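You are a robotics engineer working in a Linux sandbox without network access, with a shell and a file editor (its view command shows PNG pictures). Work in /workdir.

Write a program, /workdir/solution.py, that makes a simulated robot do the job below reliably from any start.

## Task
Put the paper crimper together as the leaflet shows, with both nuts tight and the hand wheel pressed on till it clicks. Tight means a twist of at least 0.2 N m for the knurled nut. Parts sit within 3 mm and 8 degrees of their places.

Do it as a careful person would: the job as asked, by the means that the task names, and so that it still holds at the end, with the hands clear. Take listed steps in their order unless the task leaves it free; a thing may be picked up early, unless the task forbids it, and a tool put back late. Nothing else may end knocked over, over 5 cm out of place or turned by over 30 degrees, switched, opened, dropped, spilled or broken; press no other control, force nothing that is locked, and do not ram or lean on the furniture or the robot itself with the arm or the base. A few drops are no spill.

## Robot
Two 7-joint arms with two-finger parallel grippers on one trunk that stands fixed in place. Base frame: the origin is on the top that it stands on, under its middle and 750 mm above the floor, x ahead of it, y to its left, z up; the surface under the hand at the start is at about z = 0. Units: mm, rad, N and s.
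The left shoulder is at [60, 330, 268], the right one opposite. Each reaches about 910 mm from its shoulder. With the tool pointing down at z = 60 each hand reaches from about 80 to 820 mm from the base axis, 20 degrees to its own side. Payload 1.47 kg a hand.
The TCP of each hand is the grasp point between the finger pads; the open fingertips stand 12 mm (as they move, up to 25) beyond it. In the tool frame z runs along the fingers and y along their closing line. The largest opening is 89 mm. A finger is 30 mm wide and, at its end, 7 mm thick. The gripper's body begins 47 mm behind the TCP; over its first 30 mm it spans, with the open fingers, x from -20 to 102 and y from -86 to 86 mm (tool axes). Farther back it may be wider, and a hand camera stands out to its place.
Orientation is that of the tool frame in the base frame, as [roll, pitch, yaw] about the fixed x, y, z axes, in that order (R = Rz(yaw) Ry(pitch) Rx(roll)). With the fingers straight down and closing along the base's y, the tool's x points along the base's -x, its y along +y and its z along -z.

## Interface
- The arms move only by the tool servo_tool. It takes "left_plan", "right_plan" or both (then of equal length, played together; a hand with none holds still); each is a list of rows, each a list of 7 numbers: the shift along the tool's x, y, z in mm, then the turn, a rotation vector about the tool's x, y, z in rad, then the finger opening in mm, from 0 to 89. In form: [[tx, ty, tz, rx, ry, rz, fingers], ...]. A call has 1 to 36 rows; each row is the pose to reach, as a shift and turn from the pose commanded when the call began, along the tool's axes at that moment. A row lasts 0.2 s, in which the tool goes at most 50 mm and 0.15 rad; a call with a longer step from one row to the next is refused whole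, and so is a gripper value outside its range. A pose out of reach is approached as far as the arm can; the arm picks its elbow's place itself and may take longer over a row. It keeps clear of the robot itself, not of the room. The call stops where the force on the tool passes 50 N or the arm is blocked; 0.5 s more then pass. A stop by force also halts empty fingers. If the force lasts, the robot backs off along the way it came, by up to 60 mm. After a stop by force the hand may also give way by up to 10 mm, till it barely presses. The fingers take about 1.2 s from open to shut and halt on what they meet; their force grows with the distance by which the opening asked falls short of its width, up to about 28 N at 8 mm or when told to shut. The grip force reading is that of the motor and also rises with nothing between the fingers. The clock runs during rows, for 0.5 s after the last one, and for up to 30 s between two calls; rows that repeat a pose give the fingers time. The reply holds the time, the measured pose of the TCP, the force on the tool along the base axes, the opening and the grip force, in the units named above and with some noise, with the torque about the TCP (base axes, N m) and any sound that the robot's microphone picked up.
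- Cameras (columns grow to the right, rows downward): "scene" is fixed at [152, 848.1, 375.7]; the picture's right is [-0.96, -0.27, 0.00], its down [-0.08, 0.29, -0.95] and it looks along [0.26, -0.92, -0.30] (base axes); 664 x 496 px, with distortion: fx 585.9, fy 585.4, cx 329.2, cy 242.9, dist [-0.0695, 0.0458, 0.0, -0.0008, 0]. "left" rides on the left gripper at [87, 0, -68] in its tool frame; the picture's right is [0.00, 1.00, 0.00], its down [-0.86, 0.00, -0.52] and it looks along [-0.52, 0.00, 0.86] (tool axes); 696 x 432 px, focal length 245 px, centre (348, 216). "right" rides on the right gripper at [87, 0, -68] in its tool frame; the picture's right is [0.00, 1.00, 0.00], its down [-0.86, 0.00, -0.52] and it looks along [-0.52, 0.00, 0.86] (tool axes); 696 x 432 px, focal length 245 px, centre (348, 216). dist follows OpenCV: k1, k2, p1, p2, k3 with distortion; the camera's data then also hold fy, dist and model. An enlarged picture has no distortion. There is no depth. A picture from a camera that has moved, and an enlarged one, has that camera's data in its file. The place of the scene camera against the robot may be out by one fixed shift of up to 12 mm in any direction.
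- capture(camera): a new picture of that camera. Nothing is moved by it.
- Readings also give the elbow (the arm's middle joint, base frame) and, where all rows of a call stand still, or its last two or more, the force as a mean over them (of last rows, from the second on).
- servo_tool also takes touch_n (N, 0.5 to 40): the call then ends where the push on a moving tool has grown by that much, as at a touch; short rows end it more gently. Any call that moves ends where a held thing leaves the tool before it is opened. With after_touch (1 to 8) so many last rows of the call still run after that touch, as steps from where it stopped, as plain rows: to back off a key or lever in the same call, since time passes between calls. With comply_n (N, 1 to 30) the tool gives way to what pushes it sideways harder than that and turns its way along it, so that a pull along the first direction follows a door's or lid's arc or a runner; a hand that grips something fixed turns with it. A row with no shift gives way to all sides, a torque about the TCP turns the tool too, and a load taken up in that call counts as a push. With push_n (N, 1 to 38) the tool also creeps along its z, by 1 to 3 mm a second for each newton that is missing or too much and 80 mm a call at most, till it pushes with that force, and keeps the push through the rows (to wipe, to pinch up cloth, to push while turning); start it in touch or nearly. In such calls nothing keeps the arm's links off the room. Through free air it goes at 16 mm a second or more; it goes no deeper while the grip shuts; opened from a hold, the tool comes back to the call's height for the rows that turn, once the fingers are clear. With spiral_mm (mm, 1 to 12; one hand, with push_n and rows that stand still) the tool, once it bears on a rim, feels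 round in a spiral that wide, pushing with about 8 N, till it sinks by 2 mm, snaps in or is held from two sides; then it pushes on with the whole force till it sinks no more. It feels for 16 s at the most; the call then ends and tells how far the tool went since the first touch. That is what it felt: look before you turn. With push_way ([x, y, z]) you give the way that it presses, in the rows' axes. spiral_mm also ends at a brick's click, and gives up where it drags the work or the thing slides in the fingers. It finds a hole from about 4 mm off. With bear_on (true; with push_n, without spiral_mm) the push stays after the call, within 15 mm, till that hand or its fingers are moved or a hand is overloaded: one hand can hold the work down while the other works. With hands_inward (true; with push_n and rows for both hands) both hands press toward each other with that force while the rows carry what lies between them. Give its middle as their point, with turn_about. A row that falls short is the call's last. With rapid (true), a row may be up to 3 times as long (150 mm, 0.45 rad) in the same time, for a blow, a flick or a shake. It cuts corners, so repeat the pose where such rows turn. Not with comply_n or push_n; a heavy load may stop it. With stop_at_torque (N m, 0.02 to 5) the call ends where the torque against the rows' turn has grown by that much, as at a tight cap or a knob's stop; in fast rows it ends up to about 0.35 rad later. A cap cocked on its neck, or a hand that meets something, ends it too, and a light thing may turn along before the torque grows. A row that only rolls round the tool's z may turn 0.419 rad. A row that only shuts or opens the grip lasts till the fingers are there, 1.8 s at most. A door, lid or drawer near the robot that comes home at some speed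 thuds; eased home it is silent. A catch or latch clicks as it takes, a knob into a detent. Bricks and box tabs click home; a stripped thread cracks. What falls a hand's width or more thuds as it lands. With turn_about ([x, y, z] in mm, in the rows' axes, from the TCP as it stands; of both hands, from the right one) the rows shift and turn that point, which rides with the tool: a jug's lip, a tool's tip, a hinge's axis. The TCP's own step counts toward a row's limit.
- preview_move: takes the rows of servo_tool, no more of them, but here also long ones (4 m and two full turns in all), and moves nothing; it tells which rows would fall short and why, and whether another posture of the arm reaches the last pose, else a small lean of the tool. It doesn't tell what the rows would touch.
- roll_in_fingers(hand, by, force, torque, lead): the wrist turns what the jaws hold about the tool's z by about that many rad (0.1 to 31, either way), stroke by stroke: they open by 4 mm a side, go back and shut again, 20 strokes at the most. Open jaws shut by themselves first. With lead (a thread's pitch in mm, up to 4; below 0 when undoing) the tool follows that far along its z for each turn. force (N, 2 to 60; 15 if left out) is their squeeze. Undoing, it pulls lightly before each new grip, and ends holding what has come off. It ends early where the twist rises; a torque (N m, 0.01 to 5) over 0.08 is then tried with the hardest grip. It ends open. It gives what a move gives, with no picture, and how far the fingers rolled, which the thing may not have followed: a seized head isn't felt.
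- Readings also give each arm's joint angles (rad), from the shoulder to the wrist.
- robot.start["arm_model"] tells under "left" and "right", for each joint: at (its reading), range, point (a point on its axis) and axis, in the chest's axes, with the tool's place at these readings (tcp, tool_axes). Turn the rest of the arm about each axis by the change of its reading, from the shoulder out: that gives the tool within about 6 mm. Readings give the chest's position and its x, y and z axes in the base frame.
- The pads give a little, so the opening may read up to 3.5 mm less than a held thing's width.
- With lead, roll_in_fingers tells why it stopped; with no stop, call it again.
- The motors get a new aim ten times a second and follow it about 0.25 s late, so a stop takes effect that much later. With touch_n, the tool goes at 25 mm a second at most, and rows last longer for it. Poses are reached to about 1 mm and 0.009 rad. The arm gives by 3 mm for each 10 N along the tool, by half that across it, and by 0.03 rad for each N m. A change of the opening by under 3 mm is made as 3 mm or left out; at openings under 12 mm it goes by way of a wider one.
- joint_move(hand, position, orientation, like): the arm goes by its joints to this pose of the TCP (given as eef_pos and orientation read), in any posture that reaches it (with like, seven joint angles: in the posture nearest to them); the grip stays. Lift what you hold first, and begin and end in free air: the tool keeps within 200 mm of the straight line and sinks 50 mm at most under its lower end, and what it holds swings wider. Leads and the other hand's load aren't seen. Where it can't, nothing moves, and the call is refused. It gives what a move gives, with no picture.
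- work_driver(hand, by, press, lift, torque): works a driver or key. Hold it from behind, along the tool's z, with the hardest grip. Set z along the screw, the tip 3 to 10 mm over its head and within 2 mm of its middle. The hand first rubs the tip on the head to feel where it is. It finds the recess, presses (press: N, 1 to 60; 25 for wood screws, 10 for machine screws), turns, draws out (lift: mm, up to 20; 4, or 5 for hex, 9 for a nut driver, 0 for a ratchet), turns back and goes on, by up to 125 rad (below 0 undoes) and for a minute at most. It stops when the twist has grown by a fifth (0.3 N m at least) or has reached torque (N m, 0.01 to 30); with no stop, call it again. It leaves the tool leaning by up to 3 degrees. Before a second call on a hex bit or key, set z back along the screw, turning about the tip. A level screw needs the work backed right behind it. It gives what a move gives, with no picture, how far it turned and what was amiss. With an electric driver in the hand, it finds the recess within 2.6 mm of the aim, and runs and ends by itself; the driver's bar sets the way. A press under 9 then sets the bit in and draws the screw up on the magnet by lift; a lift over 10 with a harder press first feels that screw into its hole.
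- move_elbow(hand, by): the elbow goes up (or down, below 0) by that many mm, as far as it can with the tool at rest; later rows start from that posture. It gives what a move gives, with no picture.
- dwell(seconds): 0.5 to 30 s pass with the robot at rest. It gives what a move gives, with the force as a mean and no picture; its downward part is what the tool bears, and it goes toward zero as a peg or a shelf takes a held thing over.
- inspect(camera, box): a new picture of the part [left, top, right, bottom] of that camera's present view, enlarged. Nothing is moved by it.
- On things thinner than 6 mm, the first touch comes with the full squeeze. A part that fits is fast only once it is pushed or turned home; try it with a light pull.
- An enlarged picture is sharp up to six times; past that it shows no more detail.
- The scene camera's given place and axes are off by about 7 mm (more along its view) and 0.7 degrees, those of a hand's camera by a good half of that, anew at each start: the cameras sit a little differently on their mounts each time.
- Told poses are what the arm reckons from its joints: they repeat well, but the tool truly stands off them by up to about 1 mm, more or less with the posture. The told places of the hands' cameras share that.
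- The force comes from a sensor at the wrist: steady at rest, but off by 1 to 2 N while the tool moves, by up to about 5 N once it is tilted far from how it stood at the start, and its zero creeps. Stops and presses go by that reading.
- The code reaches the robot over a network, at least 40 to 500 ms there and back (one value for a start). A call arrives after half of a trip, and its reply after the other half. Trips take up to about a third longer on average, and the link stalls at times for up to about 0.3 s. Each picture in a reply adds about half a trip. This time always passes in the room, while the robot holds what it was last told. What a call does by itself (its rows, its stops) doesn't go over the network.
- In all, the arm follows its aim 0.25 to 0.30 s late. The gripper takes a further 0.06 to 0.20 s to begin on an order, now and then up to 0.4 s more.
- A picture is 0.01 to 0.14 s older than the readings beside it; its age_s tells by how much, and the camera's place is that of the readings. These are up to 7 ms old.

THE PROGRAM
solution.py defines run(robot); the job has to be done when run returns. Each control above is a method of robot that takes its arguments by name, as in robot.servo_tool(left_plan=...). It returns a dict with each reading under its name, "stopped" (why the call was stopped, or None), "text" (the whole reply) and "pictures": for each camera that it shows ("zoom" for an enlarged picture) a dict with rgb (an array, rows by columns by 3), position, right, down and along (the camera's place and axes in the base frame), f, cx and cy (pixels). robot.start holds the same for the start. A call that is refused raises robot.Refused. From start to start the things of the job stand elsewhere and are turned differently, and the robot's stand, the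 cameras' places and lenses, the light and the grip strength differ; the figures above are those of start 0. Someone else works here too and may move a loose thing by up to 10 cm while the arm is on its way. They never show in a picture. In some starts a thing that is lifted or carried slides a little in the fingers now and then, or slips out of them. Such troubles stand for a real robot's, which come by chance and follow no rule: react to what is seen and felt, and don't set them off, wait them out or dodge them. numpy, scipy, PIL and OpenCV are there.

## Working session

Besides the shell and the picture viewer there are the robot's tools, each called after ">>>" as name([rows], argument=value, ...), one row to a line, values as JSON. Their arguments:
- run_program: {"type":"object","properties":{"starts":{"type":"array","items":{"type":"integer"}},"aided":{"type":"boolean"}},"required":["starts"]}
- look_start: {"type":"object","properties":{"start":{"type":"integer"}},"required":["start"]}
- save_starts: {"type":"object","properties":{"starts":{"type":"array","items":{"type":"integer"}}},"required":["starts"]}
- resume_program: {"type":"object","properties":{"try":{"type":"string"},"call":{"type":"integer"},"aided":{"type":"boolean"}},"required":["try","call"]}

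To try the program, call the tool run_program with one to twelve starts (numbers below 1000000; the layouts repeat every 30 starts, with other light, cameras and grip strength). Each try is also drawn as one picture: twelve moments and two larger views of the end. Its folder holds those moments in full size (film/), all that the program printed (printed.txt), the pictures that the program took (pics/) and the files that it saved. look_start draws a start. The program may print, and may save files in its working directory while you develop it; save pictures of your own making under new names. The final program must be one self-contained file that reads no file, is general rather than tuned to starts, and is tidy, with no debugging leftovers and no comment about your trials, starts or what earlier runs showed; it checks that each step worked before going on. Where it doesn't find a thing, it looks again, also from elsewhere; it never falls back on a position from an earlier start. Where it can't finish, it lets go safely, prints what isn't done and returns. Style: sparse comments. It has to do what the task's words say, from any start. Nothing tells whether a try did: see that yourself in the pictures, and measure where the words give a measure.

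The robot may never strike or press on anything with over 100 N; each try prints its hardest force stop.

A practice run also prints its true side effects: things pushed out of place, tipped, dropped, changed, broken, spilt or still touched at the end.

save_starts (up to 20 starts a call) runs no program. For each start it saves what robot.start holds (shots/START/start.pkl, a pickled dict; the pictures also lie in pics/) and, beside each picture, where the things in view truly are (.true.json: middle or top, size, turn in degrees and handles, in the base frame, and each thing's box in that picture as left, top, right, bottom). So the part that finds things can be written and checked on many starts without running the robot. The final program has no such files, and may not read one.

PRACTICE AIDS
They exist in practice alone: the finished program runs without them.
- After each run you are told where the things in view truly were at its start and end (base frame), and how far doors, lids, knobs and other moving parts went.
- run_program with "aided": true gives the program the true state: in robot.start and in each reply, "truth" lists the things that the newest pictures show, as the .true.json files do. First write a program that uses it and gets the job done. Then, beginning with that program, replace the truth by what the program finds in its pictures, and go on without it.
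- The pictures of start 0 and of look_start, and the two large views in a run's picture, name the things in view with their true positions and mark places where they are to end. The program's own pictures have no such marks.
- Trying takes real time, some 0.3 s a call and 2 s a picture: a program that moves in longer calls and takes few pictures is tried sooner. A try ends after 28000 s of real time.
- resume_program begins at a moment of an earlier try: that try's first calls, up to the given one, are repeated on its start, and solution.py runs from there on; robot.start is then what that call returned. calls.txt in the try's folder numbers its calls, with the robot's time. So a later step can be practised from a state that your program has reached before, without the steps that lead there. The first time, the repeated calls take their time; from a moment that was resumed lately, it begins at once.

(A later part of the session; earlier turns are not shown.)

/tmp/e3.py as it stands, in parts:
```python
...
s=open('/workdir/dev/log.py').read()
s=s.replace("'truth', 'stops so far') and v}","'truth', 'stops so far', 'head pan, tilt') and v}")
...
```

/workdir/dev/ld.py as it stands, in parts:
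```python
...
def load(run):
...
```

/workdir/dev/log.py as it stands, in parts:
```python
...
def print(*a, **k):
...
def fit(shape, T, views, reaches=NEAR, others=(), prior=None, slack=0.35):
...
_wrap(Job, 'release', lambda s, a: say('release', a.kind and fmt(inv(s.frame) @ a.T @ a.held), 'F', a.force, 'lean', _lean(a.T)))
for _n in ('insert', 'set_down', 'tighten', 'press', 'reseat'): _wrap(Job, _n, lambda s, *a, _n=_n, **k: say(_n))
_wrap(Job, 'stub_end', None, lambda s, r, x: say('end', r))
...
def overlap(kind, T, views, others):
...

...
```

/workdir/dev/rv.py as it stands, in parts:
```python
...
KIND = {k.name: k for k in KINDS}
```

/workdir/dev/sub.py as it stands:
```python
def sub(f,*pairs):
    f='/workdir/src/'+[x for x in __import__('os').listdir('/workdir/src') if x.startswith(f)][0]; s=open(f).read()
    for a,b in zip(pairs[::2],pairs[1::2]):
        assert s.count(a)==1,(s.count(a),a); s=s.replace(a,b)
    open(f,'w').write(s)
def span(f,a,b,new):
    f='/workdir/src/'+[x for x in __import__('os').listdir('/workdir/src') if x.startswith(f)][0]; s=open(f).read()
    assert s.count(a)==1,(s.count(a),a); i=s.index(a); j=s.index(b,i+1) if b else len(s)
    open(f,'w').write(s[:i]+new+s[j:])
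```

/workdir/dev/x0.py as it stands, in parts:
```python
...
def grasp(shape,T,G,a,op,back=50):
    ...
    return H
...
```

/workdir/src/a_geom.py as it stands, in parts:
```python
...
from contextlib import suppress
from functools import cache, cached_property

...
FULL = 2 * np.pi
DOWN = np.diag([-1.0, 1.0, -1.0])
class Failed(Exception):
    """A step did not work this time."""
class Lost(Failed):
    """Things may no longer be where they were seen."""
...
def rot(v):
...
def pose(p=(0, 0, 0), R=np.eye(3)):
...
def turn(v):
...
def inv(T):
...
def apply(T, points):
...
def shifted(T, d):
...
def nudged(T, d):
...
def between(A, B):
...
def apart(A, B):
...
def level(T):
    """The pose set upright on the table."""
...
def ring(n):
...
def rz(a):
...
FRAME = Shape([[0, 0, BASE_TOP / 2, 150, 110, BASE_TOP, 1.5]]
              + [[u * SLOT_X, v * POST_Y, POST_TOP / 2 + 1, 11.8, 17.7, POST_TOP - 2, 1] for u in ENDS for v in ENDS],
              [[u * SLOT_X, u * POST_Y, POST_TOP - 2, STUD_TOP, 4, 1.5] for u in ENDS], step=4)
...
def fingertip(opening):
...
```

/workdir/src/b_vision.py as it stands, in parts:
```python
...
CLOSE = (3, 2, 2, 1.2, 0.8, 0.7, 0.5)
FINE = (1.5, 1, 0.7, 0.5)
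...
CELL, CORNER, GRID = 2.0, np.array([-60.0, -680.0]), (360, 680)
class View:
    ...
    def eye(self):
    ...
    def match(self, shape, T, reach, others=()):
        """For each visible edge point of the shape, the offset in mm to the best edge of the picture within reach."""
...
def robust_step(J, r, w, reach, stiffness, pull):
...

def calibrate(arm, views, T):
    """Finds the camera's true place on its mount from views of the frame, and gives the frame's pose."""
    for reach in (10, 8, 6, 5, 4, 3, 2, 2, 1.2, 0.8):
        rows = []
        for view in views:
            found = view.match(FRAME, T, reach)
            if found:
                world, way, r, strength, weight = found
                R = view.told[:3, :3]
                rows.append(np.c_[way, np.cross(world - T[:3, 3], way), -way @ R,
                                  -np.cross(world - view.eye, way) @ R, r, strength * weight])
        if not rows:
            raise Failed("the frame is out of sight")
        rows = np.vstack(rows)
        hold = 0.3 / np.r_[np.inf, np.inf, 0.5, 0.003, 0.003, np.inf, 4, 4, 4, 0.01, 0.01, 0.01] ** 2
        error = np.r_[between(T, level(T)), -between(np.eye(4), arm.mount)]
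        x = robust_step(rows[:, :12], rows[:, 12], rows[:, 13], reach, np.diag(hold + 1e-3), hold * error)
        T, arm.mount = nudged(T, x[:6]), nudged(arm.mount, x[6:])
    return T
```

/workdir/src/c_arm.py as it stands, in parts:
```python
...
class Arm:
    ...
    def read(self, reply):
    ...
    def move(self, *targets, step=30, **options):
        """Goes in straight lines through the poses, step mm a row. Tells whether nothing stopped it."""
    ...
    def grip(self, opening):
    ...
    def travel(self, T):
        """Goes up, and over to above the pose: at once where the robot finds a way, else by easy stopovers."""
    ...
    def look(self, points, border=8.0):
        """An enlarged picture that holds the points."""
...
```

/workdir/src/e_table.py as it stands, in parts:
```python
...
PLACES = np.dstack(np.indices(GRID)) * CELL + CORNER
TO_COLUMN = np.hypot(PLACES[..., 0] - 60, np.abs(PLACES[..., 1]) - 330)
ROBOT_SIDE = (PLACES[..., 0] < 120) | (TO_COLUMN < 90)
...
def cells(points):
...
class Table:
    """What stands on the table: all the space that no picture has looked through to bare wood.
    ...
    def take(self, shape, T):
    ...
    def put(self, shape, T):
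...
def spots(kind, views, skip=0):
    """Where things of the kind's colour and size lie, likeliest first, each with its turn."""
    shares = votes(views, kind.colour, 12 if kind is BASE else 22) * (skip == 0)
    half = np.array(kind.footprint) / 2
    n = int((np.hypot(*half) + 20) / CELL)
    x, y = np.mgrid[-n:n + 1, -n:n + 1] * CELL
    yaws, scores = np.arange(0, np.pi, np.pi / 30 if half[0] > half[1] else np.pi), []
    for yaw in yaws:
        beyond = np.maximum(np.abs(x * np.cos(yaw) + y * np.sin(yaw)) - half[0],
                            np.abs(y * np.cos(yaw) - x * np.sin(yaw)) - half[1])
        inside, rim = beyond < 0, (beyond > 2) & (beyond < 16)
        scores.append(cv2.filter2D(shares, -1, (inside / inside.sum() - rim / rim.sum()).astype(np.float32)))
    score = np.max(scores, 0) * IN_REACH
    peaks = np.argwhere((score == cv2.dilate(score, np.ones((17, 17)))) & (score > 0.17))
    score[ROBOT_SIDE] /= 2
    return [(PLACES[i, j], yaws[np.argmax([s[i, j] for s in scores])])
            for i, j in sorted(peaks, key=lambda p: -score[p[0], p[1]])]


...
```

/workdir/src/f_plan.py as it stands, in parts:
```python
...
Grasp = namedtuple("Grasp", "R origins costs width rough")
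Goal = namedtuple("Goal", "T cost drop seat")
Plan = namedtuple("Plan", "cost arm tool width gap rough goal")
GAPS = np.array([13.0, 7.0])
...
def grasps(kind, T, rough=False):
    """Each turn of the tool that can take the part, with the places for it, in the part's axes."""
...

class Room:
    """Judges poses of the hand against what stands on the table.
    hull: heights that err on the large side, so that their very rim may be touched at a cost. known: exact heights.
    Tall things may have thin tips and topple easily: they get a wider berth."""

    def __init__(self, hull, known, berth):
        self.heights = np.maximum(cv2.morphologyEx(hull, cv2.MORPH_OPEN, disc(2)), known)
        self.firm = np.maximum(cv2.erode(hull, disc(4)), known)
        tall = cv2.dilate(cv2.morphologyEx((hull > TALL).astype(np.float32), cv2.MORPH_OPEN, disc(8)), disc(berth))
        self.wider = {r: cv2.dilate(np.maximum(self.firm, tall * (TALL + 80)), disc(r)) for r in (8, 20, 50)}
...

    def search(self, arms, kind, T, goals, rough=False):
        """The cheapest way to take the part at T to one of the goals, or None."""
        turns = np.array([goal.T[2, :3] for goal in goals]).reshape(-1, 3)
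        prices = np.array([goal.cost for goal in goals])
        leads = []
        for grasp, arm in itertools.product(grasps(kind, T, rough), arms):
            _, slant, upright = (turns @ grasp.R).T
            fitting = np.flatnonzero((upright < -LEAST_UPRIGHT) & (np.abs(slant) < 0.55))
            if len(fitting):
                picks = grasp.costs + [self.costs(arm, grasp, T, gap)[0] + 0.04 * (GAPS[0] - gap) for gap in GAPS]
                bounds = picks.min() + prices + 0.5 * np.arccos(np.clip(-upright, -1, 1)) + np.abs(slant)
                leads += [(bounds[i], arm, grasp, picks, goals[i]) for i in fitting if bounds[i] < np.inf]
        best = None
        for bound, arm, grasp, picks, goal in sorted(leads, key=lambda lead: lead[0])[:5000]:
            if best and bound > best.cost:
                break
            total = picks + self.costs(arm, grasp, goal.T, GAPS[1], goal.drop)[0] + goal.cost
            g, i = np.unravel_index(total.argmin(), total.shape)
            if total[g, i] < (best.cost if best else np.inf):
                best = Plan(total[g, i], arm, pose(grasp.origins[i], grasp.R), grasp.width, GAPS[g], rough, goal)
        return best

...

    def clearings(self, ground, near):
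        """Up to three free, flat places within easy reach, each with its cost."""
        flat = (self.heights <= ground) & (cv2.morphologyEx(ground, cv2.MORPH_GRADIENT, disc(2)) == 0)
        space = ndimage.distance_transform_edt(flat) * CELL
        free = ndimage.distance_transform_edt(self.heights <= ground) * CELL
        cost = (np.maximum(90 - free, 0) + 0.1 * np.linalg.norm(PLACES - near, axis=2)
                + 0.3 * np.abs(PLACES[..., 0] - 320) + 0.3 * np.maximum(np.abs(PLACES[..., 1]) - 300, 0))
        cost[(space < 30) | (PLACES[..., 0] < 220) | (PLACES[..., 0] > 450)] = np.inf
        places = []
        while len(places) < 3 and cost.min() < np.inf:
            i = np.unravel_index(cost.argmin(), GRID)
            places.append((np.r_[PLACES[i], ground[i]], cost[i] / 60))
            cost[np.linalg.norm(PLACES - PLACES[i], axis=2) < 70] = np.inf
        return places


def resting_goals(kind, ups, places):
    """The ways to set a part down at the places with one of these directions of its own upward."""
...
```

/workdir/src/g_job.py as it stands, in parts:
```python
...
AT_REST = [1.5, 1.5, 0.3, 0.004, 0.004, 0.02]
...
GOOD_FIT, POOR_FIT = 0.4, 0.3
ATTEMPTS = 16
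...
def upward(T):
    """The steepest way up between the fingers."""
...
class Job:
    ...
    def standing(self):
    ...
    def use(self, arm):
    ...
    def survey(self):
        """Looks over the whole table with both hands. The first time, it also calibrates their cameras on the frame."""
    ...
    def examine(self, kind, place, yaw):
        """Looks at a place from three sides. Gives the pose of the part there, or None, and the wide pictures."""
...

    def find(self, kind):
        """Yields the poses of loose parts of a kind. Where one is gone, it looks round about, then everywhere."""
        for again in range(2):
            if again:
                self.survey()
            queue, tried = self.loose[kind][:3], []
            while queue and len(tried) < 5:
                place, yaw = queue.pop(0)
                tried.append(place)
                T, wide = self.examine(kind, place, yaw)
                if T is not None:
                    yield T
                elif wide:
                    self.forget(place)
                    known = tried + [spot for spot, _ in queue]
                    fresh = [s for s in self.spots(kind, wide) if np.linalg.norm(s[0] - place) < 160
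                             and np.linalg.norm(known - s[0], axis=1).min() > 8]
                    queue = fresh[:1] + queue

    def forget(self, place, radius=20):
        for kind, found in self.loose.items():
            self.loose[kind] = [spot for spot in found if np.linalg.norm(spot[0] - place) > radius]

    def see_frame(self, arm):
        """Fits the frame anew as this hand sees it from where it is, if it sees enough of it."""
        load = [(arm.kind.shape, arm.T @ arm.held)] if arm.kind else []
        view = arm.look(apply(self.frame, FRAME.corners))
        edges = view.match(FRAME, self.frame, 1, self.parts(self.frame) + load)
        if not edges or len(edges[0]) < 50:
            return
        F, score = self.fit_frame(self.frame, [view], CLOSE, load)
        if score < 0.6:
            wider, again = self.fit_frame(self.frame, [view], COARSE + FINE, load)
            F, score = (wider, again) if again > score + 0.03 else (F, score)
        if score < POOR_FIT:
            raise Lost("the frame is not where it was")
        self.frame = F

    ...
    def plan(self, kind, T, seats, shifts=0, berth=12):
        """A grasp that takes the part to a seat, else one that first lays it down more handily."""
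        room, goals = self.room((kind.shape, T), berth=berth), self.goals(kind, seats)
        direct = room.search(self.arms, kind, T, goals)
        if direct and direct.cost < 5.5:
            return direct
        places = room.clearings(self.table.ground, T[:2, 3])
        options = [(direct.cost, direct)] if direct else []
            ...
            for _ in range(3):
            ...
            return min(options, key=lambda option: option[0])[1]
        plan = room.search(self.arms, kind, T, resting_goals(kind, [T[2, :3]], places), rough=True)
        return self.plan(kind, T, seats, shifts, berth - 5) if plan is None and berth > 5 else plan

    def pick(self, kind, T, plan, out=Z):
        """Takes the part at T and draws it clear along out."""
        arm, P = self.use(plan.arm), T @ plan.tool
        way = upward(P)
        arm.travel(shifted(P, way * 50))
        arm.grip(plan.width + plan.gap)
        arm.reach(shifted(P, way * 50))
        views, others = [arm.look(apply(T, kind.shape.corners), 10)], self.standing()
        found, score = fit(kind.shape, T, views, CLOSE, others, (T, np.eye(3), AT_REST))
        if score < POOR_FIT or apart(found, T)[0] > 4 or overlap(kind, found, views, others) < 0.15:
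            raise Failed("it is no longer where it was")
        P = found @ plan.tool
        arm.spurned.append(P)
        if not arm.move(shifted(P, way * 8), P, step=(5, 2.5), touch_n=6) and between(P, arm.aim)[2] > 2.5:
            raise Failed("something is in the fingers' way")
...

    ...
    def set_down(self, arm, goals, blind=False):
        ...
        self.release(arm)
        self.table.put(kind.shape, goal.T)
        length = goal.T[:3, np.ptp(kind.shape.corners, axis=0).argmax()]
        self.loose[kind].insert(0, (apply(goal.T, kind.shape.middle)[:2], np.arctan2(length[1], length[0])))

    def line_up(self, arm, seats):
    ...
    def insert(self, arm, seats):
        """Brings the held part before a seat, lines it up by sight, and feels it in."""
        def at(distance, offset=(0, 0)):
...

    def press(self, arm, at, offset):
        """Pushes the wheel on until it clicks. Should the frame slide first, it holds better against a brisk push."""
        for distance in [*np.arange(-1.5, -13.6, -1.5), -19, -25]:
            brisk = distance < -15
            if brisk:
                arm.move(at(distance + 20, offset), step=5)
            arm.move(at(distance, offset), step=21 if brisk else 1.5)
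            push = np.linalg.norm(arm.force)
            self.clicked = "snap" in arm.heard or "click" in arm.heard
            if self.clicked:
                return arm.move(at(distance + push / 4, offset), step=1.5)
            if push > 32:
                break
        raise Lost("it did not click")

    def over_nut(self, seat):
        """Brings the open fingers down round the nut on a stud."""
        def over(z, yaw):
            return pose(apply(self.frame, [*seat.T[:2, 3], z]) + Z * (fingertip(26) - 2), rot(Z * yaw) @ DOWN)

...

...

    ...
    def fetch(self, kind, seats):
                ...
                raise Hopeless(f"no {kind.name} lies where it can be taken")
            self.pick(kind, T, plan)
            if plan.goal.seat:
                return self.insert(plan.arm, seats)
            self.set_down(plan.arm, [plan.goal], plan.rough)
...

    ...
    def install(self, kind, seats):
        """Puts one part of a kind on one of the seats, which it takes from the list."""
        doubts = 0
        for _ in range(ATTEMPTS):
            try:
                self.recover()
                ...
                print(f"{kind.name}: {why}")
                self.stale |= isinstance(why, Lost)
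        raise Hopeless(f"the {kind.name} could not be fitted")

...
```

```bash
cd /workdir; python - <<'E'
import glob,re
for f in sorted(glob.glob('runs/03[35]_*/log.txt')):
    L=open(f).read().split('\n'); P=[]
    for l in L:
        m=re.search(r'press \[(.*)\] F \[(.*)\] (\S+) M',l)
        if m: P.append(f"{float(m[3]):.0f}/{float(m[2].split()[2]):.0f}")
        if "'heard': 'snap'" in l: P.append('SNAP')
    if P: print(f[5:16],' '.join(P), [l.split('lean')[1] for l in L if 'release' in l][-1])
E
sed -n '/^#10[0-9] /,/^#120 /p' runs/035_start60/log.txt | cut -c1-150; grep -A22 "ASKEW" runs/035_start81/log.txt | cut -c1-150
```

```text
033_start60 1/0 3/-0 5/-1 7/-0 11/-1 15/-1 17/-3 SNAP 12/-2  33
033_start63 1/-1 4/-2 8/-1 11/-2 14/-2 18/-4 SNAP 11/-3  33
033_start65 3/-1 6/-2 8/-2 10/-2 13/-2 15/-2 19/-4 20/-3 18/-3 SNAP 12/-2  33
033_start66 6/-2 9/-2 12/-3 16/-3 18/-5 SNAP 10/-3  33
033_start68 3/0 6/-0 9/1 11/1 14/2 18/1 SNAP 11/1  46
033_start69 3/-0 4/-1 6/-1 9/-0 12/-0 17/-1 19/-2 SNAP 12/-2  30
033_start71 2/0 4/-0 6/0 10/0 13/0 15/-1 18/-2 19/-2 SNAP 13/-0  32
033_start72 9/2 12/2 16/2 19/2 SNAP 7/0  58
033_start73 4/-1 6/-1 7/-1 10/-0 15/-2 18/-2 SNAP 14/-2  34
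033_start74 1/-2 5/-2 5/-2 8/-2 11/-2 16/-3 18/-3 SNAP 13/-3  21
033_start80 4/0 6/0 10/0 12/2 14/1 16/4 SNAP 9/3  58
035_start60 1/-0 3/-1 5/-0 9/-1 11/-1 15/-1 18/-2 18/-2 SNAP 11/-1  33
035_start65 4/-2 7/-2 9/-2 11/-2 13/-2 16/-4 18/-4 18/-4 18/-5 3/-1 18/-4 SNAP 14/-2  33
035_start69 6/-1 7/-1 10/-1 12/-1 16/-0 19/-2 SNAP 15/-1  34
035_start81 2/-1 5/-1 10/-0 13/0 16/0 19/1 SNAP 11/4  61
035_start82 4/2 8/3 12/5 18/6 19/7 SNAP 8/4  33
035_start84 5/-0 6/-0 9/0 12/0 14/0 19/-3 SNAP 15/-1  33
035_start85 4/-1 9/-1 12/-1 16/-0 18/0 SNAP 12/-1  61
035_start88 5/-1 7/-0 10/-1 13/-2 17/-2 19/-2 SNAP 14/-2  46
#100 188s picked ov 0.98 0.86 op 19.6 held [-0.3  0.  -0.2] F [ 0.2  0.2 -0.8]
#100 188s insert
#102 193s   load 0.84 [-0.4 -0.6 -0.3][-0.1 -0.4 -0.7] raw [-0.5 -0.6 -0.2] net [-0.4 -0.6 -0.3]
#103 193s   frame 0.78 [2.  1.1 0.7][ 0.1 -0.3 -0.1] n 282
#106 202s   load 0.85 [ 0.  0. -0.][ 0.  -0.1 -0. ] raw [-0.4 -0.6 -0.4] net [-0.4 -0.6 -0.3]
#107 202s   frame 0.79 [-0.9  0.1 -0.3][ 0.1  0.  -0.3] n 317
#109 209s     ! servo_tool {'stopped': 'in row 23 (luch as was asked; the '} [213.7 -66.6  65.3] F [-3.5 -0.3  0.2] op 19.6
#111 211s   load 0.75 [ 2.2 -0.1  1.8][ 0.2 -8.6  0.3] raw [ 3.6 -0.7 -0.5] net [ 1.9 -0.7  1.4]
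#112 211s   frame 0.82 [-0.4 -0.4  0.1][ 0.  -0.   0.1] n 299
#113 213s   LOW ELBOW servo_tool left [135.8  49.  331. ]
#114 217s   LOW ELBOW servo_tool left [136.9  46.1 311. ]
#114 217s   release [-51.6   1.9  32.5][  -0.   -0. -180.] F [-7.2  5.2  6.4] lean 69
#119 227s frame 0.65 [-0.4  0.3 -0.4][-0.2  0.3  0.5] n 485
#122 232s frame 0.73 [ 0.9  0.9 -0.4][-0.1  0.  -0.1] n 523
#123 232s SEATED bearing block ov 0.72 0.78 [ 0.2 -0.3 -1.1] tilt 0.004 [0.78, 0.39]
#132 242s locate drive roller [192. 300.] -> [194.2 302.6  24.3][ 71.  68. -71.] up [-1.  0. -0.] 0.68 3
#132 242s locate top roller [282. 304.] -> [284.7 299.6  21.6][ 71.  68. -71.] up [-1.  0. -0.] 0.39 3
#132 242s plan left c4.5 w29 g13 17>9 seat
#140 263s picked ov 0.88 0.78 op 28.4 held [-0.   0.  -0.6] F [-0.2 -0.1 -1.4]
#140 263s insert
#141 263s     REFUSED joint_move it found no way ther [267.7 -29.2 287.4]
#142 263s     REFUSED joint_move it found no way ther [245.3   9.6 380. ]
#145 270s   load 0.70 [-0.8 -0.3  3. ][ 0.  -3.1 -0.4] raw [-1.2 -0.3  3.5] net [-0.8 -0.3  3. ]
#146 270s   frame 0.82 [-1.1 -1.1  1.2][0.1 0.2 0. ] n 314
#149 274s   load 0.68 [-0.3  0.   0.5][-0.1 -0.4 -0. ] raw [-1.5 -0.2  4. ] net [-1.  -0.2  3.5]
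#150 274s   frame 0.75 [ 2.1 -0.7 -0.4][-0.  -0.4  0.1] n 426
#153 283s   load 0.70 [-0.1  0.  -0.2][-0.1  0.3 -0. ] raw [-1.4 -0.2  3.6] net [-1.1 -0.2  3.3]
#154 283s   frame 0.75 [-0.3  0.5  0. ][ 0.1 -0.  -0.1] n 355
#156 291s   release [-0.4  0.3 48.2][47. 81. 47.] F [ 0.   0.  -1.2] lean 46
#161 303s frame 0.66 [-1.1  0.5  0.1][-0.1  0.3  0. ] n 443
#164 307s frame 0.69 [-0.3 -0.3 -0.3][-0.  -0.2 -0. ] n 459
#165 307s SEATED drive roller ov 0.92 0.75 [ 1.5  0.2 -0.5] tilt 0.004 [0.75, 0.32, 0.59, 0.65]
#174 320s locate top roller [282. 304.] -> [284.4 299.5  24.3][ 71.  68. -71.] up [-1.  0.  0.] 0.60 3
#174 320s plan left c1.0 w29 g13 15>5 seat
#182 342s picked ov 0.7 0.72 op 28.4 held [ 0.1  0.  -1. ] F [-0.2 -0.3 -1.3]
#182 342s insert
#184 346s   load 0.72 [-0.2 -0.2  0.3][ 0.  -0.2  0. ] raw [-0.8 -0.2  0.8] net [-0.2 -0.2  0.3]
#185 346s   frame 0.63 [0.5 0.5 0.2][ 0.1  0.  -0. ] n 384
#188 355s   load 0.73 [-0.1  0.  -0.6][ 0.2  1.  -0.1] raw [-0.2 -0.2 -0.5] net [-0.3 -0.2 -0.4]
#189 355s   frame 0.72 [-0.7 -0.   0.5][ 0.  0. -0.] n 322
#191 362s   release [-0.3  0.3 77.6][16. 89. 16.] F [ 0.2 -0.5 -0.7] lean 5
#196 370s frame 0.67 [ 0.3  0.2 -0.4][ 0.2 -0.   0. ] n 443
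#199 376s frame 0.60 [-0.5 -0.2  0.3][-0.3  0.3 -0.1] n 448
#200 376s SEATED top roller ov 0.87 0.75 [ 0.9  0.4 -1.4] tilt 0.001 [0.75, 0.32, 0.45, 0.54]
#210 390s locate pressure block [ 288. -254.] -> [ 285.9 -254.4   22. ][  -0.   -0. -171.] up [ 0. -0.  1.] 0.72 3
#210 390s plan right c2.1 w20 g13 0>0 seat
#218 412s picked ov 0.91 0.81 op 19.6 held [-0.4  0.   0.1] F [-0.3 -0.3 -0.3]
#218 412s insert
#220 415s   load 0.79 [-0.5 -0.8 -0.5][-0.3  0.2 -0.7] raw [-0.5 -0.8 -0.4] net [-0.5 -0.8 -0.5]
#221 415s   frame 0.76 [ 0.8 -1.7 -0.3][-0.1 -0.3  0.4] n 414
#224 424s   load 0.82 [-0.1  0.   0.1][ 0.1  0.3 -0.3] raw [-0.8 -0.7 -0.1] net [-0.6 -0.7 -0.4]
#225 424s   frame 0.74 [-0.6  0.6  0.3][ 0.1 -0.   0. ] n 371
#227 431s   release [50.5  0.3 98.1][  -0.    0. -180.] F [-0.3  0.1 -0.3] lean 1
#232 439s frame 0.67 [-0.2  0.  -0.5][ 0.1 -0.  -0.1] n 412
#235 443s frame 0.67 [ 0.3 -0.   0.3][ 0.2 -0.   0.1] n 386
#236 443s SEATED pressure block ov 0.94 0.85 [ 0.5 -0.2 -0.9] tilt 0.014 [0.85, 0.59]
#245 453s locate pressure block [ 218. -420.] -> [ 214.1 -421.    22. ][ 0. -0. 49.] up [0. 0. 1.] 0.67 3
#245 453s plan right c2.1 w26 g13 45>45 [ 320. -326.   22.]
#253 477s picked ov 0.92 0.81 op 26.0 held [-0.1  0.   0.4] F [-0.2 -0.3 -0.3]
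#253 477s set_down
#255 479s   load 0.89 [-0.5 -0.7  0.6][ 0.2  0.  -0.7] raw [-1.9 -0.7  2. ] net [-0.5 -0.7  0.6]
#257 486s     ! servo_tool {'stopped': 'in row 14 (rmuch as was asked; the'} [ 326.8 -313.3   46.1] F [-0.3  0.   0.5] op 26.0
#258 487s   release [  12.8 -297.2   25.9][-0.  1. 51.] F [-1.1 -0.1  5.7] lean 45
#270 502s locate pressure block [ 320. -326.] -> [ 319.9 -327.    22. ][   0.    0. -120.] up [-0. -0.  1.] 0.73 3
#270 502s plan right c1.5 w20 g13 8>7 seat
#278 523s picked ov 0.96 0.81 op 19.6 held [0.2 0.  0.1] F [-0.4 -0.1 -0.2]
#278 523s insert
#280 526s   load 0.82 [-0.3 -0.8 -0.3][-0.2  0.1 -0.7] raw [-0.2 -0.8 -0.4] net [-0.3 -0.8 -0.3]
#281 526s   frame 0.79 [ 0.8  0.8 -0.3][-0.3 -0.1 -0.1] n 389
#284 535s   load 0.85 [ 0.  0. -0.][-0.1  0.1 -0.2] raw [-0.2 -0.7 -0.4] net [-0.3 -0.7 -0.3]
#285 535s   frame 0.61 [-0.5 -0.7  1. ][-0.4 -0.1  0.2] n 348
#287 541s   release [-49.6   0.8  98.8][  0.  -0. 180.] F [-2.6  2.   0.9] lean 7
#292 551s frame 0.66 [-1.   0.1 -0.5][ 0.   0.3 -0.1] n 371
#295 555s frame 0.65 [ 1.8  0.5 -0.8][ 0.3 -0.2 -0.1] n 425
#296 555s SEATED pressure block ov 0.76 0.85 [ 0.4 -0.3 -1.3] tilt 0.003 [0.85, 0.57]
#305 568s locate bridge plate [ 194. -274.] -> [ 188.7 -278.     9. ][-0. -0. 84.] up [-0. -0.  1.] 0.69 3
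#305 568s plan right c2.0 w14 g13 45>45 seat
#313 590s picked ov 0.98 0.91 op 14.0 held [-0.5  0.  -0.1] F [-0.4 -0.6 -4.8]
#313 590s insert
#314 590s     REFUSED joint_move it found no way ther [267.5 -31.9 290.2]
#315 590s     REFUSED joint_move it found no way ther [271.4 -26.4 380. ]
#316 590s     REFUSED joint_move it found no way ther [342.7 -91.4 380. ]
#319 599s   load 0.79 [-3.3 -0.1  3.1][ 0.5 -0.3 -0.8] raw [-3.4 -0.1  3.1] net [-3.3 -0.1  3.1]
#320 599s   frame  [0. 0. 0.][0. 0. 0.] n 97
#323 606s   load 0.81 [-0.5 -0.1  0.8][-0.   0.4 -0. ] raw [-3.8 -0.2  3.8] net [-3.9 -0.2  3.8]
#324 606s   frame  [0. 0. 0.][0. 0. 0.] n 150
#326 613s     ! servo_tool {'stopped': 'in row 17 (rmuch as was asked; the'} [267.1 -31.9 158.4] F [-0.6 -0.4 -3.5] op 14.0
#327 614s   release [ -0.3   0.2 114.3][-0.  0. -0.] F [-1.2 -0.6 -4.5] lean 45
#332 622s frame 0.54 [-0.6 -1.1  0.2][-0.1 -0.   0. ] n 397
#335 627s frame 0.48 [-1.8  0.9 -0.1][ 0.3  0.4 -0.1] n 397
#336 627s SEATED bridge plate ov 0.98 0.74 [ 0.9  0.8 -0.1] tilt 0.002 [0.74, 0.45, 0.74, 0.74]
#345 636s locate nut [ 330. -228.] -> [ 326.9 -225.9   18.5][ -0.   0. 125.] up [-0.  0.  1.] 0.65 3
#345 636s plan right c1.0 w26 g13 8>7 seat
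#353 658s picked ov 0.76 0.59 op 26.8 held [-0.3  0.   0.2] F [-0.4 -0.3 -0.9]
#353 658s insert
#355 660s   load 0.77 [ 0.4 -0.6  0.1][-0.2  0.1 -0.1] raw [ 0.7 -0.6 -0.3] net [ 0.4 -0.6  0.1]
#356 660s   frame 0.79 [ 0.8 -1.6  0.4][-0.1 -0.1  0.2] n 198
#359 668s   load 0.77 [ 0. -0. -0.][-0.   0.2 -0. ] raw [ 0.8 -0.7 -0.3] net [ 0.4 -0.7  0.1]
#360 668s   frame 0.77 [-0.  -0.1  0.2][ 0. -0.  0.] n 202
#362 674s   release [ 49.8  17.9 139.1][  0.   0. 120.] F [-0.7 -0.6 -0.4] lean 8
#365 680s tighten
#369 687s   frame 0.57 [-0.4  1.1  0.2][-0.1 -0.   0. ] n 270
#403 770s     ! servo_tool {'stopped': 'in row 5 (rithe commanded pose is '} [305.3  -8.9 153.4] F [0.  0.1 0.1] op 26.0
#415 784s   twist [27. 22. 19. 14.  8.  4. 13. 25. 36.]
#415 784s   release None F [-0.2  0.3 -0.1] lean 0
#420 791s frame 0.72 [ 0.7 -1.3 -0.4][-0.2 -0.1  0. ] n 238
#423 794s frame 0.73 [-1.   1.   0.4][ 0.3  0.2 -0. ] n 288
#424 794s SEATED nut ov 0.71 0.68 [ 0.1 -0.  -0.2] tilt 0.008 [0.68, 0.25]
#433 803s locate nut [ 416. -292.] -> [ 418.3 -299.5    9.5][-21. 179.   0.] up [-0.  0. -1.] 0.52 3
#433 803s plan right c5.2 w26 g13 60>30 [ 320.8 -301.4   22. ]
#441 833s     ! servo_tool {'stopped': 'in row 9 (rimanded pose is now the', 'heard': 'thud'} [ 418.4 -285.3  213. ] F [-0.1  0.   0.2] op 0.0
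#442 834s pick FAILED it slipped out of the fingers 0.63
>>> nut: it slipped out of the fingers
#488 921s survey [259.6 -34.3   0.1][-0. -0.  9.] [array([-2.1,  0.5,  5.3]), array([1.7, 1.9, 0.6])] {'bea': [], 'pre': [], 'dri': [[578, 330], [502,
#497 932s locate nut [ 386. -300.] -> [ 383.5 -302.7   13.1][-86.  57.  86.] up [-1.  0.  0.] 0.61 3
#497 932s plan right c6.0 w26 g7 47>45 seat
#505 956s picked ov 0.78 0.80 op 26.8 held [-0.1  0.   0.4] F [-0.7 -0.4 -0.6]
#505 956s insert
#507 959s   load 0.79 [-0.4 -0.3 -0. ][ 0.2  0.  -0.2] raw [-0.8 -0.3  0.4] net [-0.4 -0.3 -0. ]
#508 959s   frame  [0. 0. 0.][0. 0. 0.] n 35
#511 967s   load 0.82 [ 0.2 -0.  -0.1][ 0.2  0.1 -0.2] raw [-0.3 -0.3  0. ] net [-0.2 -0.3 -0.1]
#512 967s   frame 0.65 [ 0.8  1.3 -0. ][ 0.2 -0.1 -0.5] n 165
#514 972s   release [-50.4 -17.1 141.8][ -0.   0. 105.] F [-0.5  0.  -0.3] lean 45
#517 978s tighten
#521 984s   frame 0.68 [-1.8 -0.4  0.5][-0.   0.1  0.3] n 175
#555 1064s     ! servo_tool {'stopped': 'in row 11 (r the commanded pose is'} [212.3 -58.6 153.4] F [0.1 0.1 0.2] op 26.0
#566 1079s   twist [24. 19. 17. 12.  7. 13. 23. 33.]
#566 1079s   release None F [-1.4 -1.1  0.7] lean 0
#571 1089s frame 0.73 [ 1.4  1.  -0.4][ 0.3 -0.  -0. ] n 255
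#574 1092s frame 0.68 [ 0.4 -0.8  0.6][-0.3  0.1  0.1] n 258
#575 1092s SEATED nut ov 0.7 0.62 [-0.8  0.1 -1.2] tilt 0.001 [0.62, 0.23]
#575 1092s tighten
#579 1100s   frame 0.57 [-1.2 -1.1 -0.3][-0.1  0.1  0. ] n 218
#584 1109s   twist [32.]
#584 1109s   release None F [-0.8 -0.8  0.3] lean 0
#598 1129s locate hand wheel [316. 160.] -> [316.4 158.   24.5][  0.   0. 151.] up [0. 0. 1.] 0.58 3
#598 1129s plan left c2.8 w45 g13 60>33 seat
#606 1153s picked ov 0.88 0.93 op 44.4 held [-0.1  0.  -0.4] F [-1.   0.3 -0.7]
#606 1153s insert
#608 1157s   load 0.84 [ 0.6 -0.1  0.8][ 0.6  0.3 -0.7] raw [ 0.4 -0.1  0.9] net [ 0.6 -0.1  0.8]
#609 1157s   frame 0.77 [-0.3  1.7 -0.5][ 0.2 -0.  -0.3] n 198
#611 1167s   frame 0.76 [ 1.5 -0.5  0.3][-0.2 -0.1 -0. ] n 185
#612 1167s   stub 0.78 [80.8 -0.1 47.6]
#614 1171s   load 0.87 [-0.  0. -0.][ 0.1 -0.1 -0.1] raw [ 0.4 -0.1  0.9] net [ 0.5 -0.1  0.7]
#616 1176s   press
#617 1178s        press [352.8 -16.4  56.5] F [ 1.   0.4 -0.4] 1.1 M [  4. -10.   2.]
#618 1180s        press [352.6 -16.3  56.7] F [ 3.4  0.5 -1. ] 3.4 M [  1. -14.   5.]
#619 1181s        press [352.6 -16.3  56.8] F [ 4.7  0.7 -0.3] 4.8 M [ 4. -7.  1.]
#620 1182s        press [352.4 -16.1  57.4] F [ 8.5  1.1 -0.9] 8.6 M [ 3. -9.  1.]
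#621 1184s        press [352.2 -16.2  58.3] F [10.8  0.5 -1.1] 10.8 M [  6. -19.   9.]
#622 1185s        press [352.  -16.1  59. ] F [14.9  1.2 -0.9] 14.9 M [  5. -21.   6.]
#623 1187s        press [351.1 -15.7  59.4] F [18.   0.4 -1.8] 18.0 M [  6. -28.  10.]
#624 1188s        press [346.6 -15.6  58.8] F [17.4  1.8 -2.2] 17.5 M [  3. -36.  18.]
#624 1188s       ! servo_tool {'heard': 'snap'} [346.6 -15.6  58.8] F [17.4  1.8 -2.2] op 44.4
#625 1190s        press [346.1 -16.   58.3] F [10.9  1.1 -1.2] 11.0 M [  3. -32.  18.]
#625 1190s   release [73.4  1.3 49.5][-91.  51. -91.] F [10.9  1.1 -1.2] lean 33
#630 1198s frame 0.67 [-5.6 -0.6  0. ][ 0.1 -0.   0.9] n 228
#633 1202s frame 0.65 [-0.6 -0.6 -0.4][-0.1  0.1 -0.2] n 197
#634 1202s SEATED hand wheel ov 0.9 0.65 [-0.4  0.6 -1.5] tilt 0.008 [0.65, 0.53, 0.46, 0.54]
>>> The crimper is together.
#635 1206s real 1816 cpu 101 grip 28.7
#188 331s ASKEW top roller ov 0.82 0.80 [ 2.1 -0.2 -1.7] tilt 0.002 [0.8, 0.4, 0.44, 0.51]
#188 331s reseat
#196 352s   picked ov 0.73 0.75 op 28.6 held [-0.1  0.  -0.4] F [ 0.4 -0.3 -0.9]
#196 352s   insert
#198 352s     load 0.72 [ 0.9 -0.1 -0.2][ 0.   0.5 -0. ] raw [ 2.1 -0.1 -1.5] net [ 0.9 -0.1 -0.2]
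#199 352s     frame 0.65 [-0.5 -1.3  0.5][-0.2  0.  -0.1] n 385
#202 360s     load 0.73 [-0.   0.1 -0.1][ 0.1  0.2 -0. ] raw [ 2.2 -0.  -1.7] net [ 0.8 -0.  -0.3]
#203 360s     frame 0.68 [0.3 0.1 0.2][-0. -0.  0.] n 314
#205 366s     release [-0.4 -0.1 77.9][ 0. 90.  0.] F [ 0.2 -0.5 -0.3] lean 1
#210 375s frame 0.63 [-0.6  0.8  0. ][0.3 0.2 0.2] n 442
#213 378s frame 0.62 [ 1.   0.4 -0.6][-0.  -0.1 -0. ] n 446
#214 378s SEATED top roller ov 0.83 0.80 [-0.8 -0.7 -1.7] tilt 0.005 [0.79, 0.36, 0.8, 0.38]
#224 392s locate pressure block [ 364. -200.] -> [ 363.5 -200.7   22. ][  0.  -0. 131.] up [ 0. -0.  1.] 0.79 3
#224 392s plan right c1.4 w20 g13 0>0 seat
#232 410s picked ov 0.95 0.88 op 19.7 held [-0.2  0.  -0.1] F [ 0.3 -0.3 -0.4]
#232 410s insert
#234 413s   load 0.88 [-0.5  0.2 -0.7][-0.6  0.6  0.3] raw [-0.1  0.2 -1.1] net [-0.5  0.2 -0.7]
#235 413s   frame 0.68 [-1.2 -3.1  1.5][-0.3 -0.  -0.9] n 411
#238 421s   load 0.81 [-0.   0.4  0. ][ 1.4  0.5 -0.3] raw [-0.2  0.6 -1. ] net [-0.5  0.6 -0.7]
#239 421s   frame 0.63 [-0.2  0.6  0.2][ 0. -0. -0.] n 372
#241 425s     ! servo_tool {'stopped': 'in row 8 (riuch as was asked; the '} [228.   38.5 143.9] F [-0.1 -0.4  0.3] op 19.7
#243 426s   load 0.84 [-0. -0. -0.][0.3 0.3 0.1] raw [-0.2  0.5 -1.1] net [-0.5  0.5 -0.8]
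#244 426s   frame 0.63 [-0.  -0.   0.1][0. 0. 0.] n 371
```

```bash
cd /workdir; cp -r src /tmp/src_035; python - <<'E'
exec(open('dev/sub.py').read())
span('b', 'def calibrate(', None, '''def calibrate(arm, views, guess):
    """Finds the camera's true place on its mount from views of the frame, and gives the frame's pose."""
    hold = 0.3 / np.r_[np.inf, np.inf, 0.5, 0.003, 0.003, np.inf, 4, 4, 4, 0.01, 0.01, 0.01] ** 2
    results = []
    for yaw in (0, -0.07, 0.07):
        T, arm.mount = guess @ turn(Z * yaw), np.eye(4)
        for reach in (10, 8, 6, 5, 4, 3, 2, 2, 1.2, 0.8) * 2:
            rows = [np.zeros((0, 14))]
            for view in views:
                if found := view.match(FRAME, T, reach):
                    world, way, r, strength, weight = found
                    R = view.told[:3, :3]
                    rows.append(np.c_[way, np.cross(world - T[:3, 3], way), -way @ R,
                                      -np.cross(world - view.eye, way) @ R, r, strength * weight])
            rows = np.vstack(rows)
            error = np.r_[between(T, level(T)), -between(np.eye(4), arm.mount)]
            x = robust_step(rows[:, :12], rows[:, 12], rows[:, 13], reach, np.diag(hold + 1e-3), hold * error)
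            T, arm.mount = nudged(T, x[:6]), nudged(arm.mount, x[6:])
        results.append((fit(FRAME, T, views, FINE[-1:])[1], T, arm.mount))
    _, T, arm.mount = max(results, key=lambda result: result[0])
    return T
''')
sub('e', '''& (score > 0.17))
    score[ROBOT_SIDE] /= 2
''', '''& (score > 0.1))
    score[ROBOT_SIDE | (np.abs(PLACES) > [500, 480]).any(2)] /= 3
''')
sub('f', '''class Room:
''', '''def touches(kind, T):
    """Each turn of the tool whose shut fingers can bear on the part's top, as grasps of no width."""
    corners = apply(T, kind.shape.corners)
    top = corners[corners[:, 2] > corners[:, 2].max() - 1.5].mean(0)
    for yaw, lean in itertools.product(rz(np.arange(16) * FULL / 16), np.radians(np.arange(-45, 46, 15))):
        R = yaw @ DOWN @ rot(Y * lean)
        origins = top + [0 * X, *ring(6) * 5] - R @ [-14.5 * np.sign(lean), 0, fingertip(0)]
        yield Grasp(T[:3, :3].T @ R, apply(inv(T), origins), np.r_[0, [0.5] * 6], 0, True)


class Room:
''', '''    def search(self, arms, kind, T, goals, rough=False):
        """The cheapest way to take the part at T to one of the goals, or None."""
''', '''    def search(self, arms, kind, T, goals, holds=grasps):
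        """The cheapest way to take the part at T to one of the goals, or None."""
''', 'itertools.product(grasps(kind, T, rough), arms)', 'itertools.product(holds(kind, T), arms)',
'''                best = Plan(total[g, i], arm, pose(grasp.origins[i], grasp.R), grasp.width, GAPS[g], rough, goal)
''', '''                tool = pose(grasp.origins[i], grasp.R)
                best = Plan(total[g, i], arm, tool, grasp.width, GAPS[g], grasp.rough, goal)
''', '''    def clearings(self''', '''    def ways_out(self, kind, T):
        """Goals to which a part can slide from where it lies, and where it has more room."""
        corners, goals = apply(T, kind.shape.corners), []
        free = ndimage.distance_transform_edt((self.firm < corners[:, 2].min() + 3) & (TO_COLUMN > 85)) * CELL
        cramped = (np.maximum(70 - free, 0) + np.maximum(200 - PLACES[..., 0], 0)) / 20
        for way in [*ring(16) * 25, *ring(16) * 50]:
            swept = corners + np.linspace(0 * X, way, 10)[:, None]
            gain = cramped[cells(T[:3, 3])] - cramped[cells(T[:3, 3] + way)]
            if gain > 0.3 and (self.firm[cells(swept)] < swept[..., 2] + 3).all():
                goals.append(Goal(shifted(T, way), 7 - gain, 0.0, None))
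        return goals

    def clearings(self''')
sub('a', 'import cache, cached_property', 'import cache, cached_property, partial')
span('g', '    def find(', '    def forget(', '''    def find(self, kind):
        """Yields the poses of loose parts of a kind. Where one is gone, it looks round about, then everywhere."""
        for again in range(2):
            if again:
                self.survey()
            listed = self.loose[kind][:8 if again else 2]
            queue, known = listed[:], [place for place, _ in listed]
            while queue:
                place, yaw = spot = queue.pop(0)
                T, wide = self.examine(kind, place, yaw)
                if T is not None:
                    yield T
                elif wide and any(spot is other for other in listed[:2]):
                    self.forget(place)
                    nearby = [s for s in self.spots(kind, wide) if np.linalg.norm(s[0] - place) < 160]
                    queue = [s for s in nearby if np.linalg.norm(known - s[0], axis=1).min() > 8][:1] + queue

''')
sub('g', '''resting_goals(kind, [T[2, :3]], places), rough=True)
''', '''resting_goals(kind, [T[2, :3]], places), partial(grasps, rough=True))
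        plan = plan or room.search(self.arms, kind, T, room.ways_out(kind, T), touches)
''', '''"""A grasp that takes the part to a seat, else one that first lays it down more handily."""''',
'''"""A grasp that takes the part to a seat, else one that first lays it down more handily, else a drag."""''',
'''    def pick(self, kind, T, plan, out=Z):
        """Takes the part at T and draws it clear along out."""
        arm, P = self.use(plan.arm), T @ plan.tool
        way = upward(P)
        arm.travel(shifted(P, way * 50))
        arm.grip(plan.width + plan.gap)
        arm.reach(shifted(P, way * 50))
        views, others = [arm.look(apply(T, kind.shape.corners), 10)], self.standing()
        found, score = fit(kind.shape, T, views, CLOSE, others, (T, np.eye(3), AT_REST))
        if score < POOR_FIT or apart(found, T)[0] > 4 or overlap(kind, found, views, others) < 0.15:
            raise Failed("it is no longer where it was")
        P = found @ plan.tool
        arm.spurned.append(P)
''', '''    def approach(self, kind, T, plan):
        """Brings the fingers over the part at T. Gives its pose as the hand sees it from there."""
        arm, P = self.use(plan.arm), T @ plan.tool
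        arm.travel(shifted(P, upward(P) * 50))
        arm.grip(max(plan.width, 20) + plan.gap)
        arm.reach(shifted(P, upward(P) * 50))
        views, others = [arm.look(apply(T, kind.shape.corners), 10)], self.standing()
        starts = [shifted(T, shift) for shift in [0 * X, *ring(6) * 2.5]]
        fits = [fit(kind.shape, start, views, CLOSE, others, (T, np.eye(3), AT_REST)) for start in starts]
        found, score = max(fits, key=lambda t: t[1] - 0.02 * apart(T, t[0])[0])
        arm.spurned.append(P)
        if score < POOR_FIT or apart(found, T)[0] > 5 or overlap(kind, found, views, others) < 0.15:
            raise Failed("it is no longer where it was")
        return found

    def drag(self, kind, T, plan):
        """Draws a part out into the open under the shut fingertips."""
        arm, P = plan.arm, self.approach(kind, T, plan) @ plan.tool
        arm.grip(0)
        arm.move(shifted(P, Z * 8), shifted(P, Z * -5), step=(5, 1), touch_n=3)
        if between(P, arm.T)[2] > 4:
            raise Failed("something is in the fingers' way")
        arm.move(shifted(arm.aim, -Z * np.clip(0.3 * (6 - arm.force[2]), 0, 2)), step=1)
        arm.move(shifted(arm.aim, between(T, plan.goal.T)[:3]), step=3, touch_n=15)
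        arm.move(shifted(arm.aim, Z * 30), step=10)
        self.table.take(kind.shape, T)
        self.forget(T[:2, 3])
        self.note_loose(kind, plan.goal.T)

    def pick(self, kind, T, plan, out=Z):
        """Takes the part at T and draws it clear along out."""
        found = self.approach(kind, T, plan)
        arm, P = plan.arm, found @ plan.tool
        way = upward(P)
''', '''        self.table.put(kind.shape, goal.T)
        length = goal.T[:3, np.ptp(kind.shape.corners, axis=0).argmax()]
        self.loose[kind].insert(0, (apply(goal.T, kind.shape.middle)[:2], np.arctan2(length[1], length[0])))
''', '''        self.note_loose(kind, goal.T)
''', '''    def see_frame(self''', '''    def note_loose(self, kind, T):
        self.table.put(kind.shape, T)
        length = T[:3, np.ptp(kind.shape.corners, axis=0).argmax()]
        self.loose[kind].insert(0, (apply(T, kind.shape.middle)[:2], np.arctan2(length[1], length[0])))

    def see_frame(self''', '''            self.pick(kind, T, plan)
            if plan.goal.seat:
''', '''            if not plan.width:
                self.drag(kind, T, plan)
                continue
            self.pick(kind, T, plan)
            if plan.goal.seat:
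''', '''        doubts = 0
        for _ in range(ATTEMPTS):
''', '''        doubts = 0
        for attempt in range(ATTEMPTS):
''', '''self.stale |= isinstance(why, Lost)''', '''self.stale |= isinstance(why, Lost) or attempt % 4 == 3''')
span('g', '    def press(', '    def over_nut(', '''    def press(self, arm, at, offset):
        """Pushes the wheel on until it clicks, bearing down a little so that the frame keeps its footing.
        Should the frame slide first, it holds better against a brisk push."""
        sink, weight = 0.0, np.clip(arm.force[2], -2, 1)
        for distance in [*np.arange(-1.5, -13.6, -1.5), -19, -25]:
            brisk = distance < -15
            if brisk:
                arm.move(at(distance + 20, offset), step=5)
            arm.move(shifted(at(distance, offset), -Z * sink), step=22 if brisk else 2)
            push = np.linalg.norm(arm.force[:2])
            self.clicked = "snap" in arm.heard or "click" in arm.heard
            if self.clicked:
                return arm.move(at(distance + push / 4, offset), step=2)
            if push > 32:
                break
            sink += np.clip(0.25 * push + weight - arm.force[2], -4, 4) / 8
        raise Lost("it did not click")

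''')
E
sed -i "s/for _n in ('insert', /for _n in ('drag', 'insert', /" dev/log.py; dev/mk; cat > /tmp/t.py <<'E'
exec(open('/workdir/dev/rv.py').read())
import time
st = pickle.load(open('/workdir/shots/0/start.pkl','rb'))
job = Job(types.SimpleNamespace(start=st))
for f in sorted(glob.glob('/workdir/runs/03*/none*.pk')):
    bare, ground, F, T, name, built = pickle.load(open(f,'rb'))
    t = Table.__new__(Table); t.bare, t.ground = bare, ground
    job.table, job.frame = t, F; kind = KIND[name]; t0=time.time()
    room = job.room((kind.shape, T)); W=room.ways_out(kind,T)
    p = room.search(job.arms,kind,T,W,touches)
    print(f[-25:],name,T[:3,3],len(W),p and (round(p.cost,1),p.arm.side,(T@p.tool)[:3,2].round(2).tolist(),(T@p.tool)[:3,3],p.goal.T[:3,3]),round(time.time()-t0,1))
E
OMP_NUM_THREADS=1 python /tmp/t.py
```

```text
ns/035_start87/none155.pk bearing block [ 330.1 -459.5    9.8] 1 (np.float64(10.2), 'right', [-0.0, -0.71, -0.71], array([ 332.6, -448.2,   47.1]), array([ 376.3, -478.6,    9.8])) 0.3
ns/035_start87/none209.pk bearing block [ 330.1 -459.4    9.8] 1 (np.float64(10.2), 'right', [-0.0, -0.71, -0.71], array([ 332.6, -448.1,   47.1]), array([ 376.3, -478.6,    9.8])) 0.3
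```

```bash
cd /workdir && wc -l src/*.py solution.py && cat dev/mk && ls runs | tail -15
```

```text
   225 src/a_geom.py
   171 src/b_vision.py
   260 src/c_arm.py
    70 src/d_parts.py
   157 src/e_table.py
   189 src/f_plan.py
   646 src/g_job.py
  1853 solution.py
  3571 total
#!/bin/sh
cd /workdir; if [ "$1" = final ]; then cat src/*.py > solution.py; else cat src/*.py dev/log.py "$@" > solution.py; fi; python -c "import ast;ast.parse(open('/workdir/solution.py').read())"; python -m pyflakes solution.py 2>/dev/null | head
033_start78
033_start80
034_start71
035_start60
035_start65
035_start69
035_start78
035_start81
035_start82
035_start83
035_start84
035_start85
035_start86
035_start87
035_start88
```

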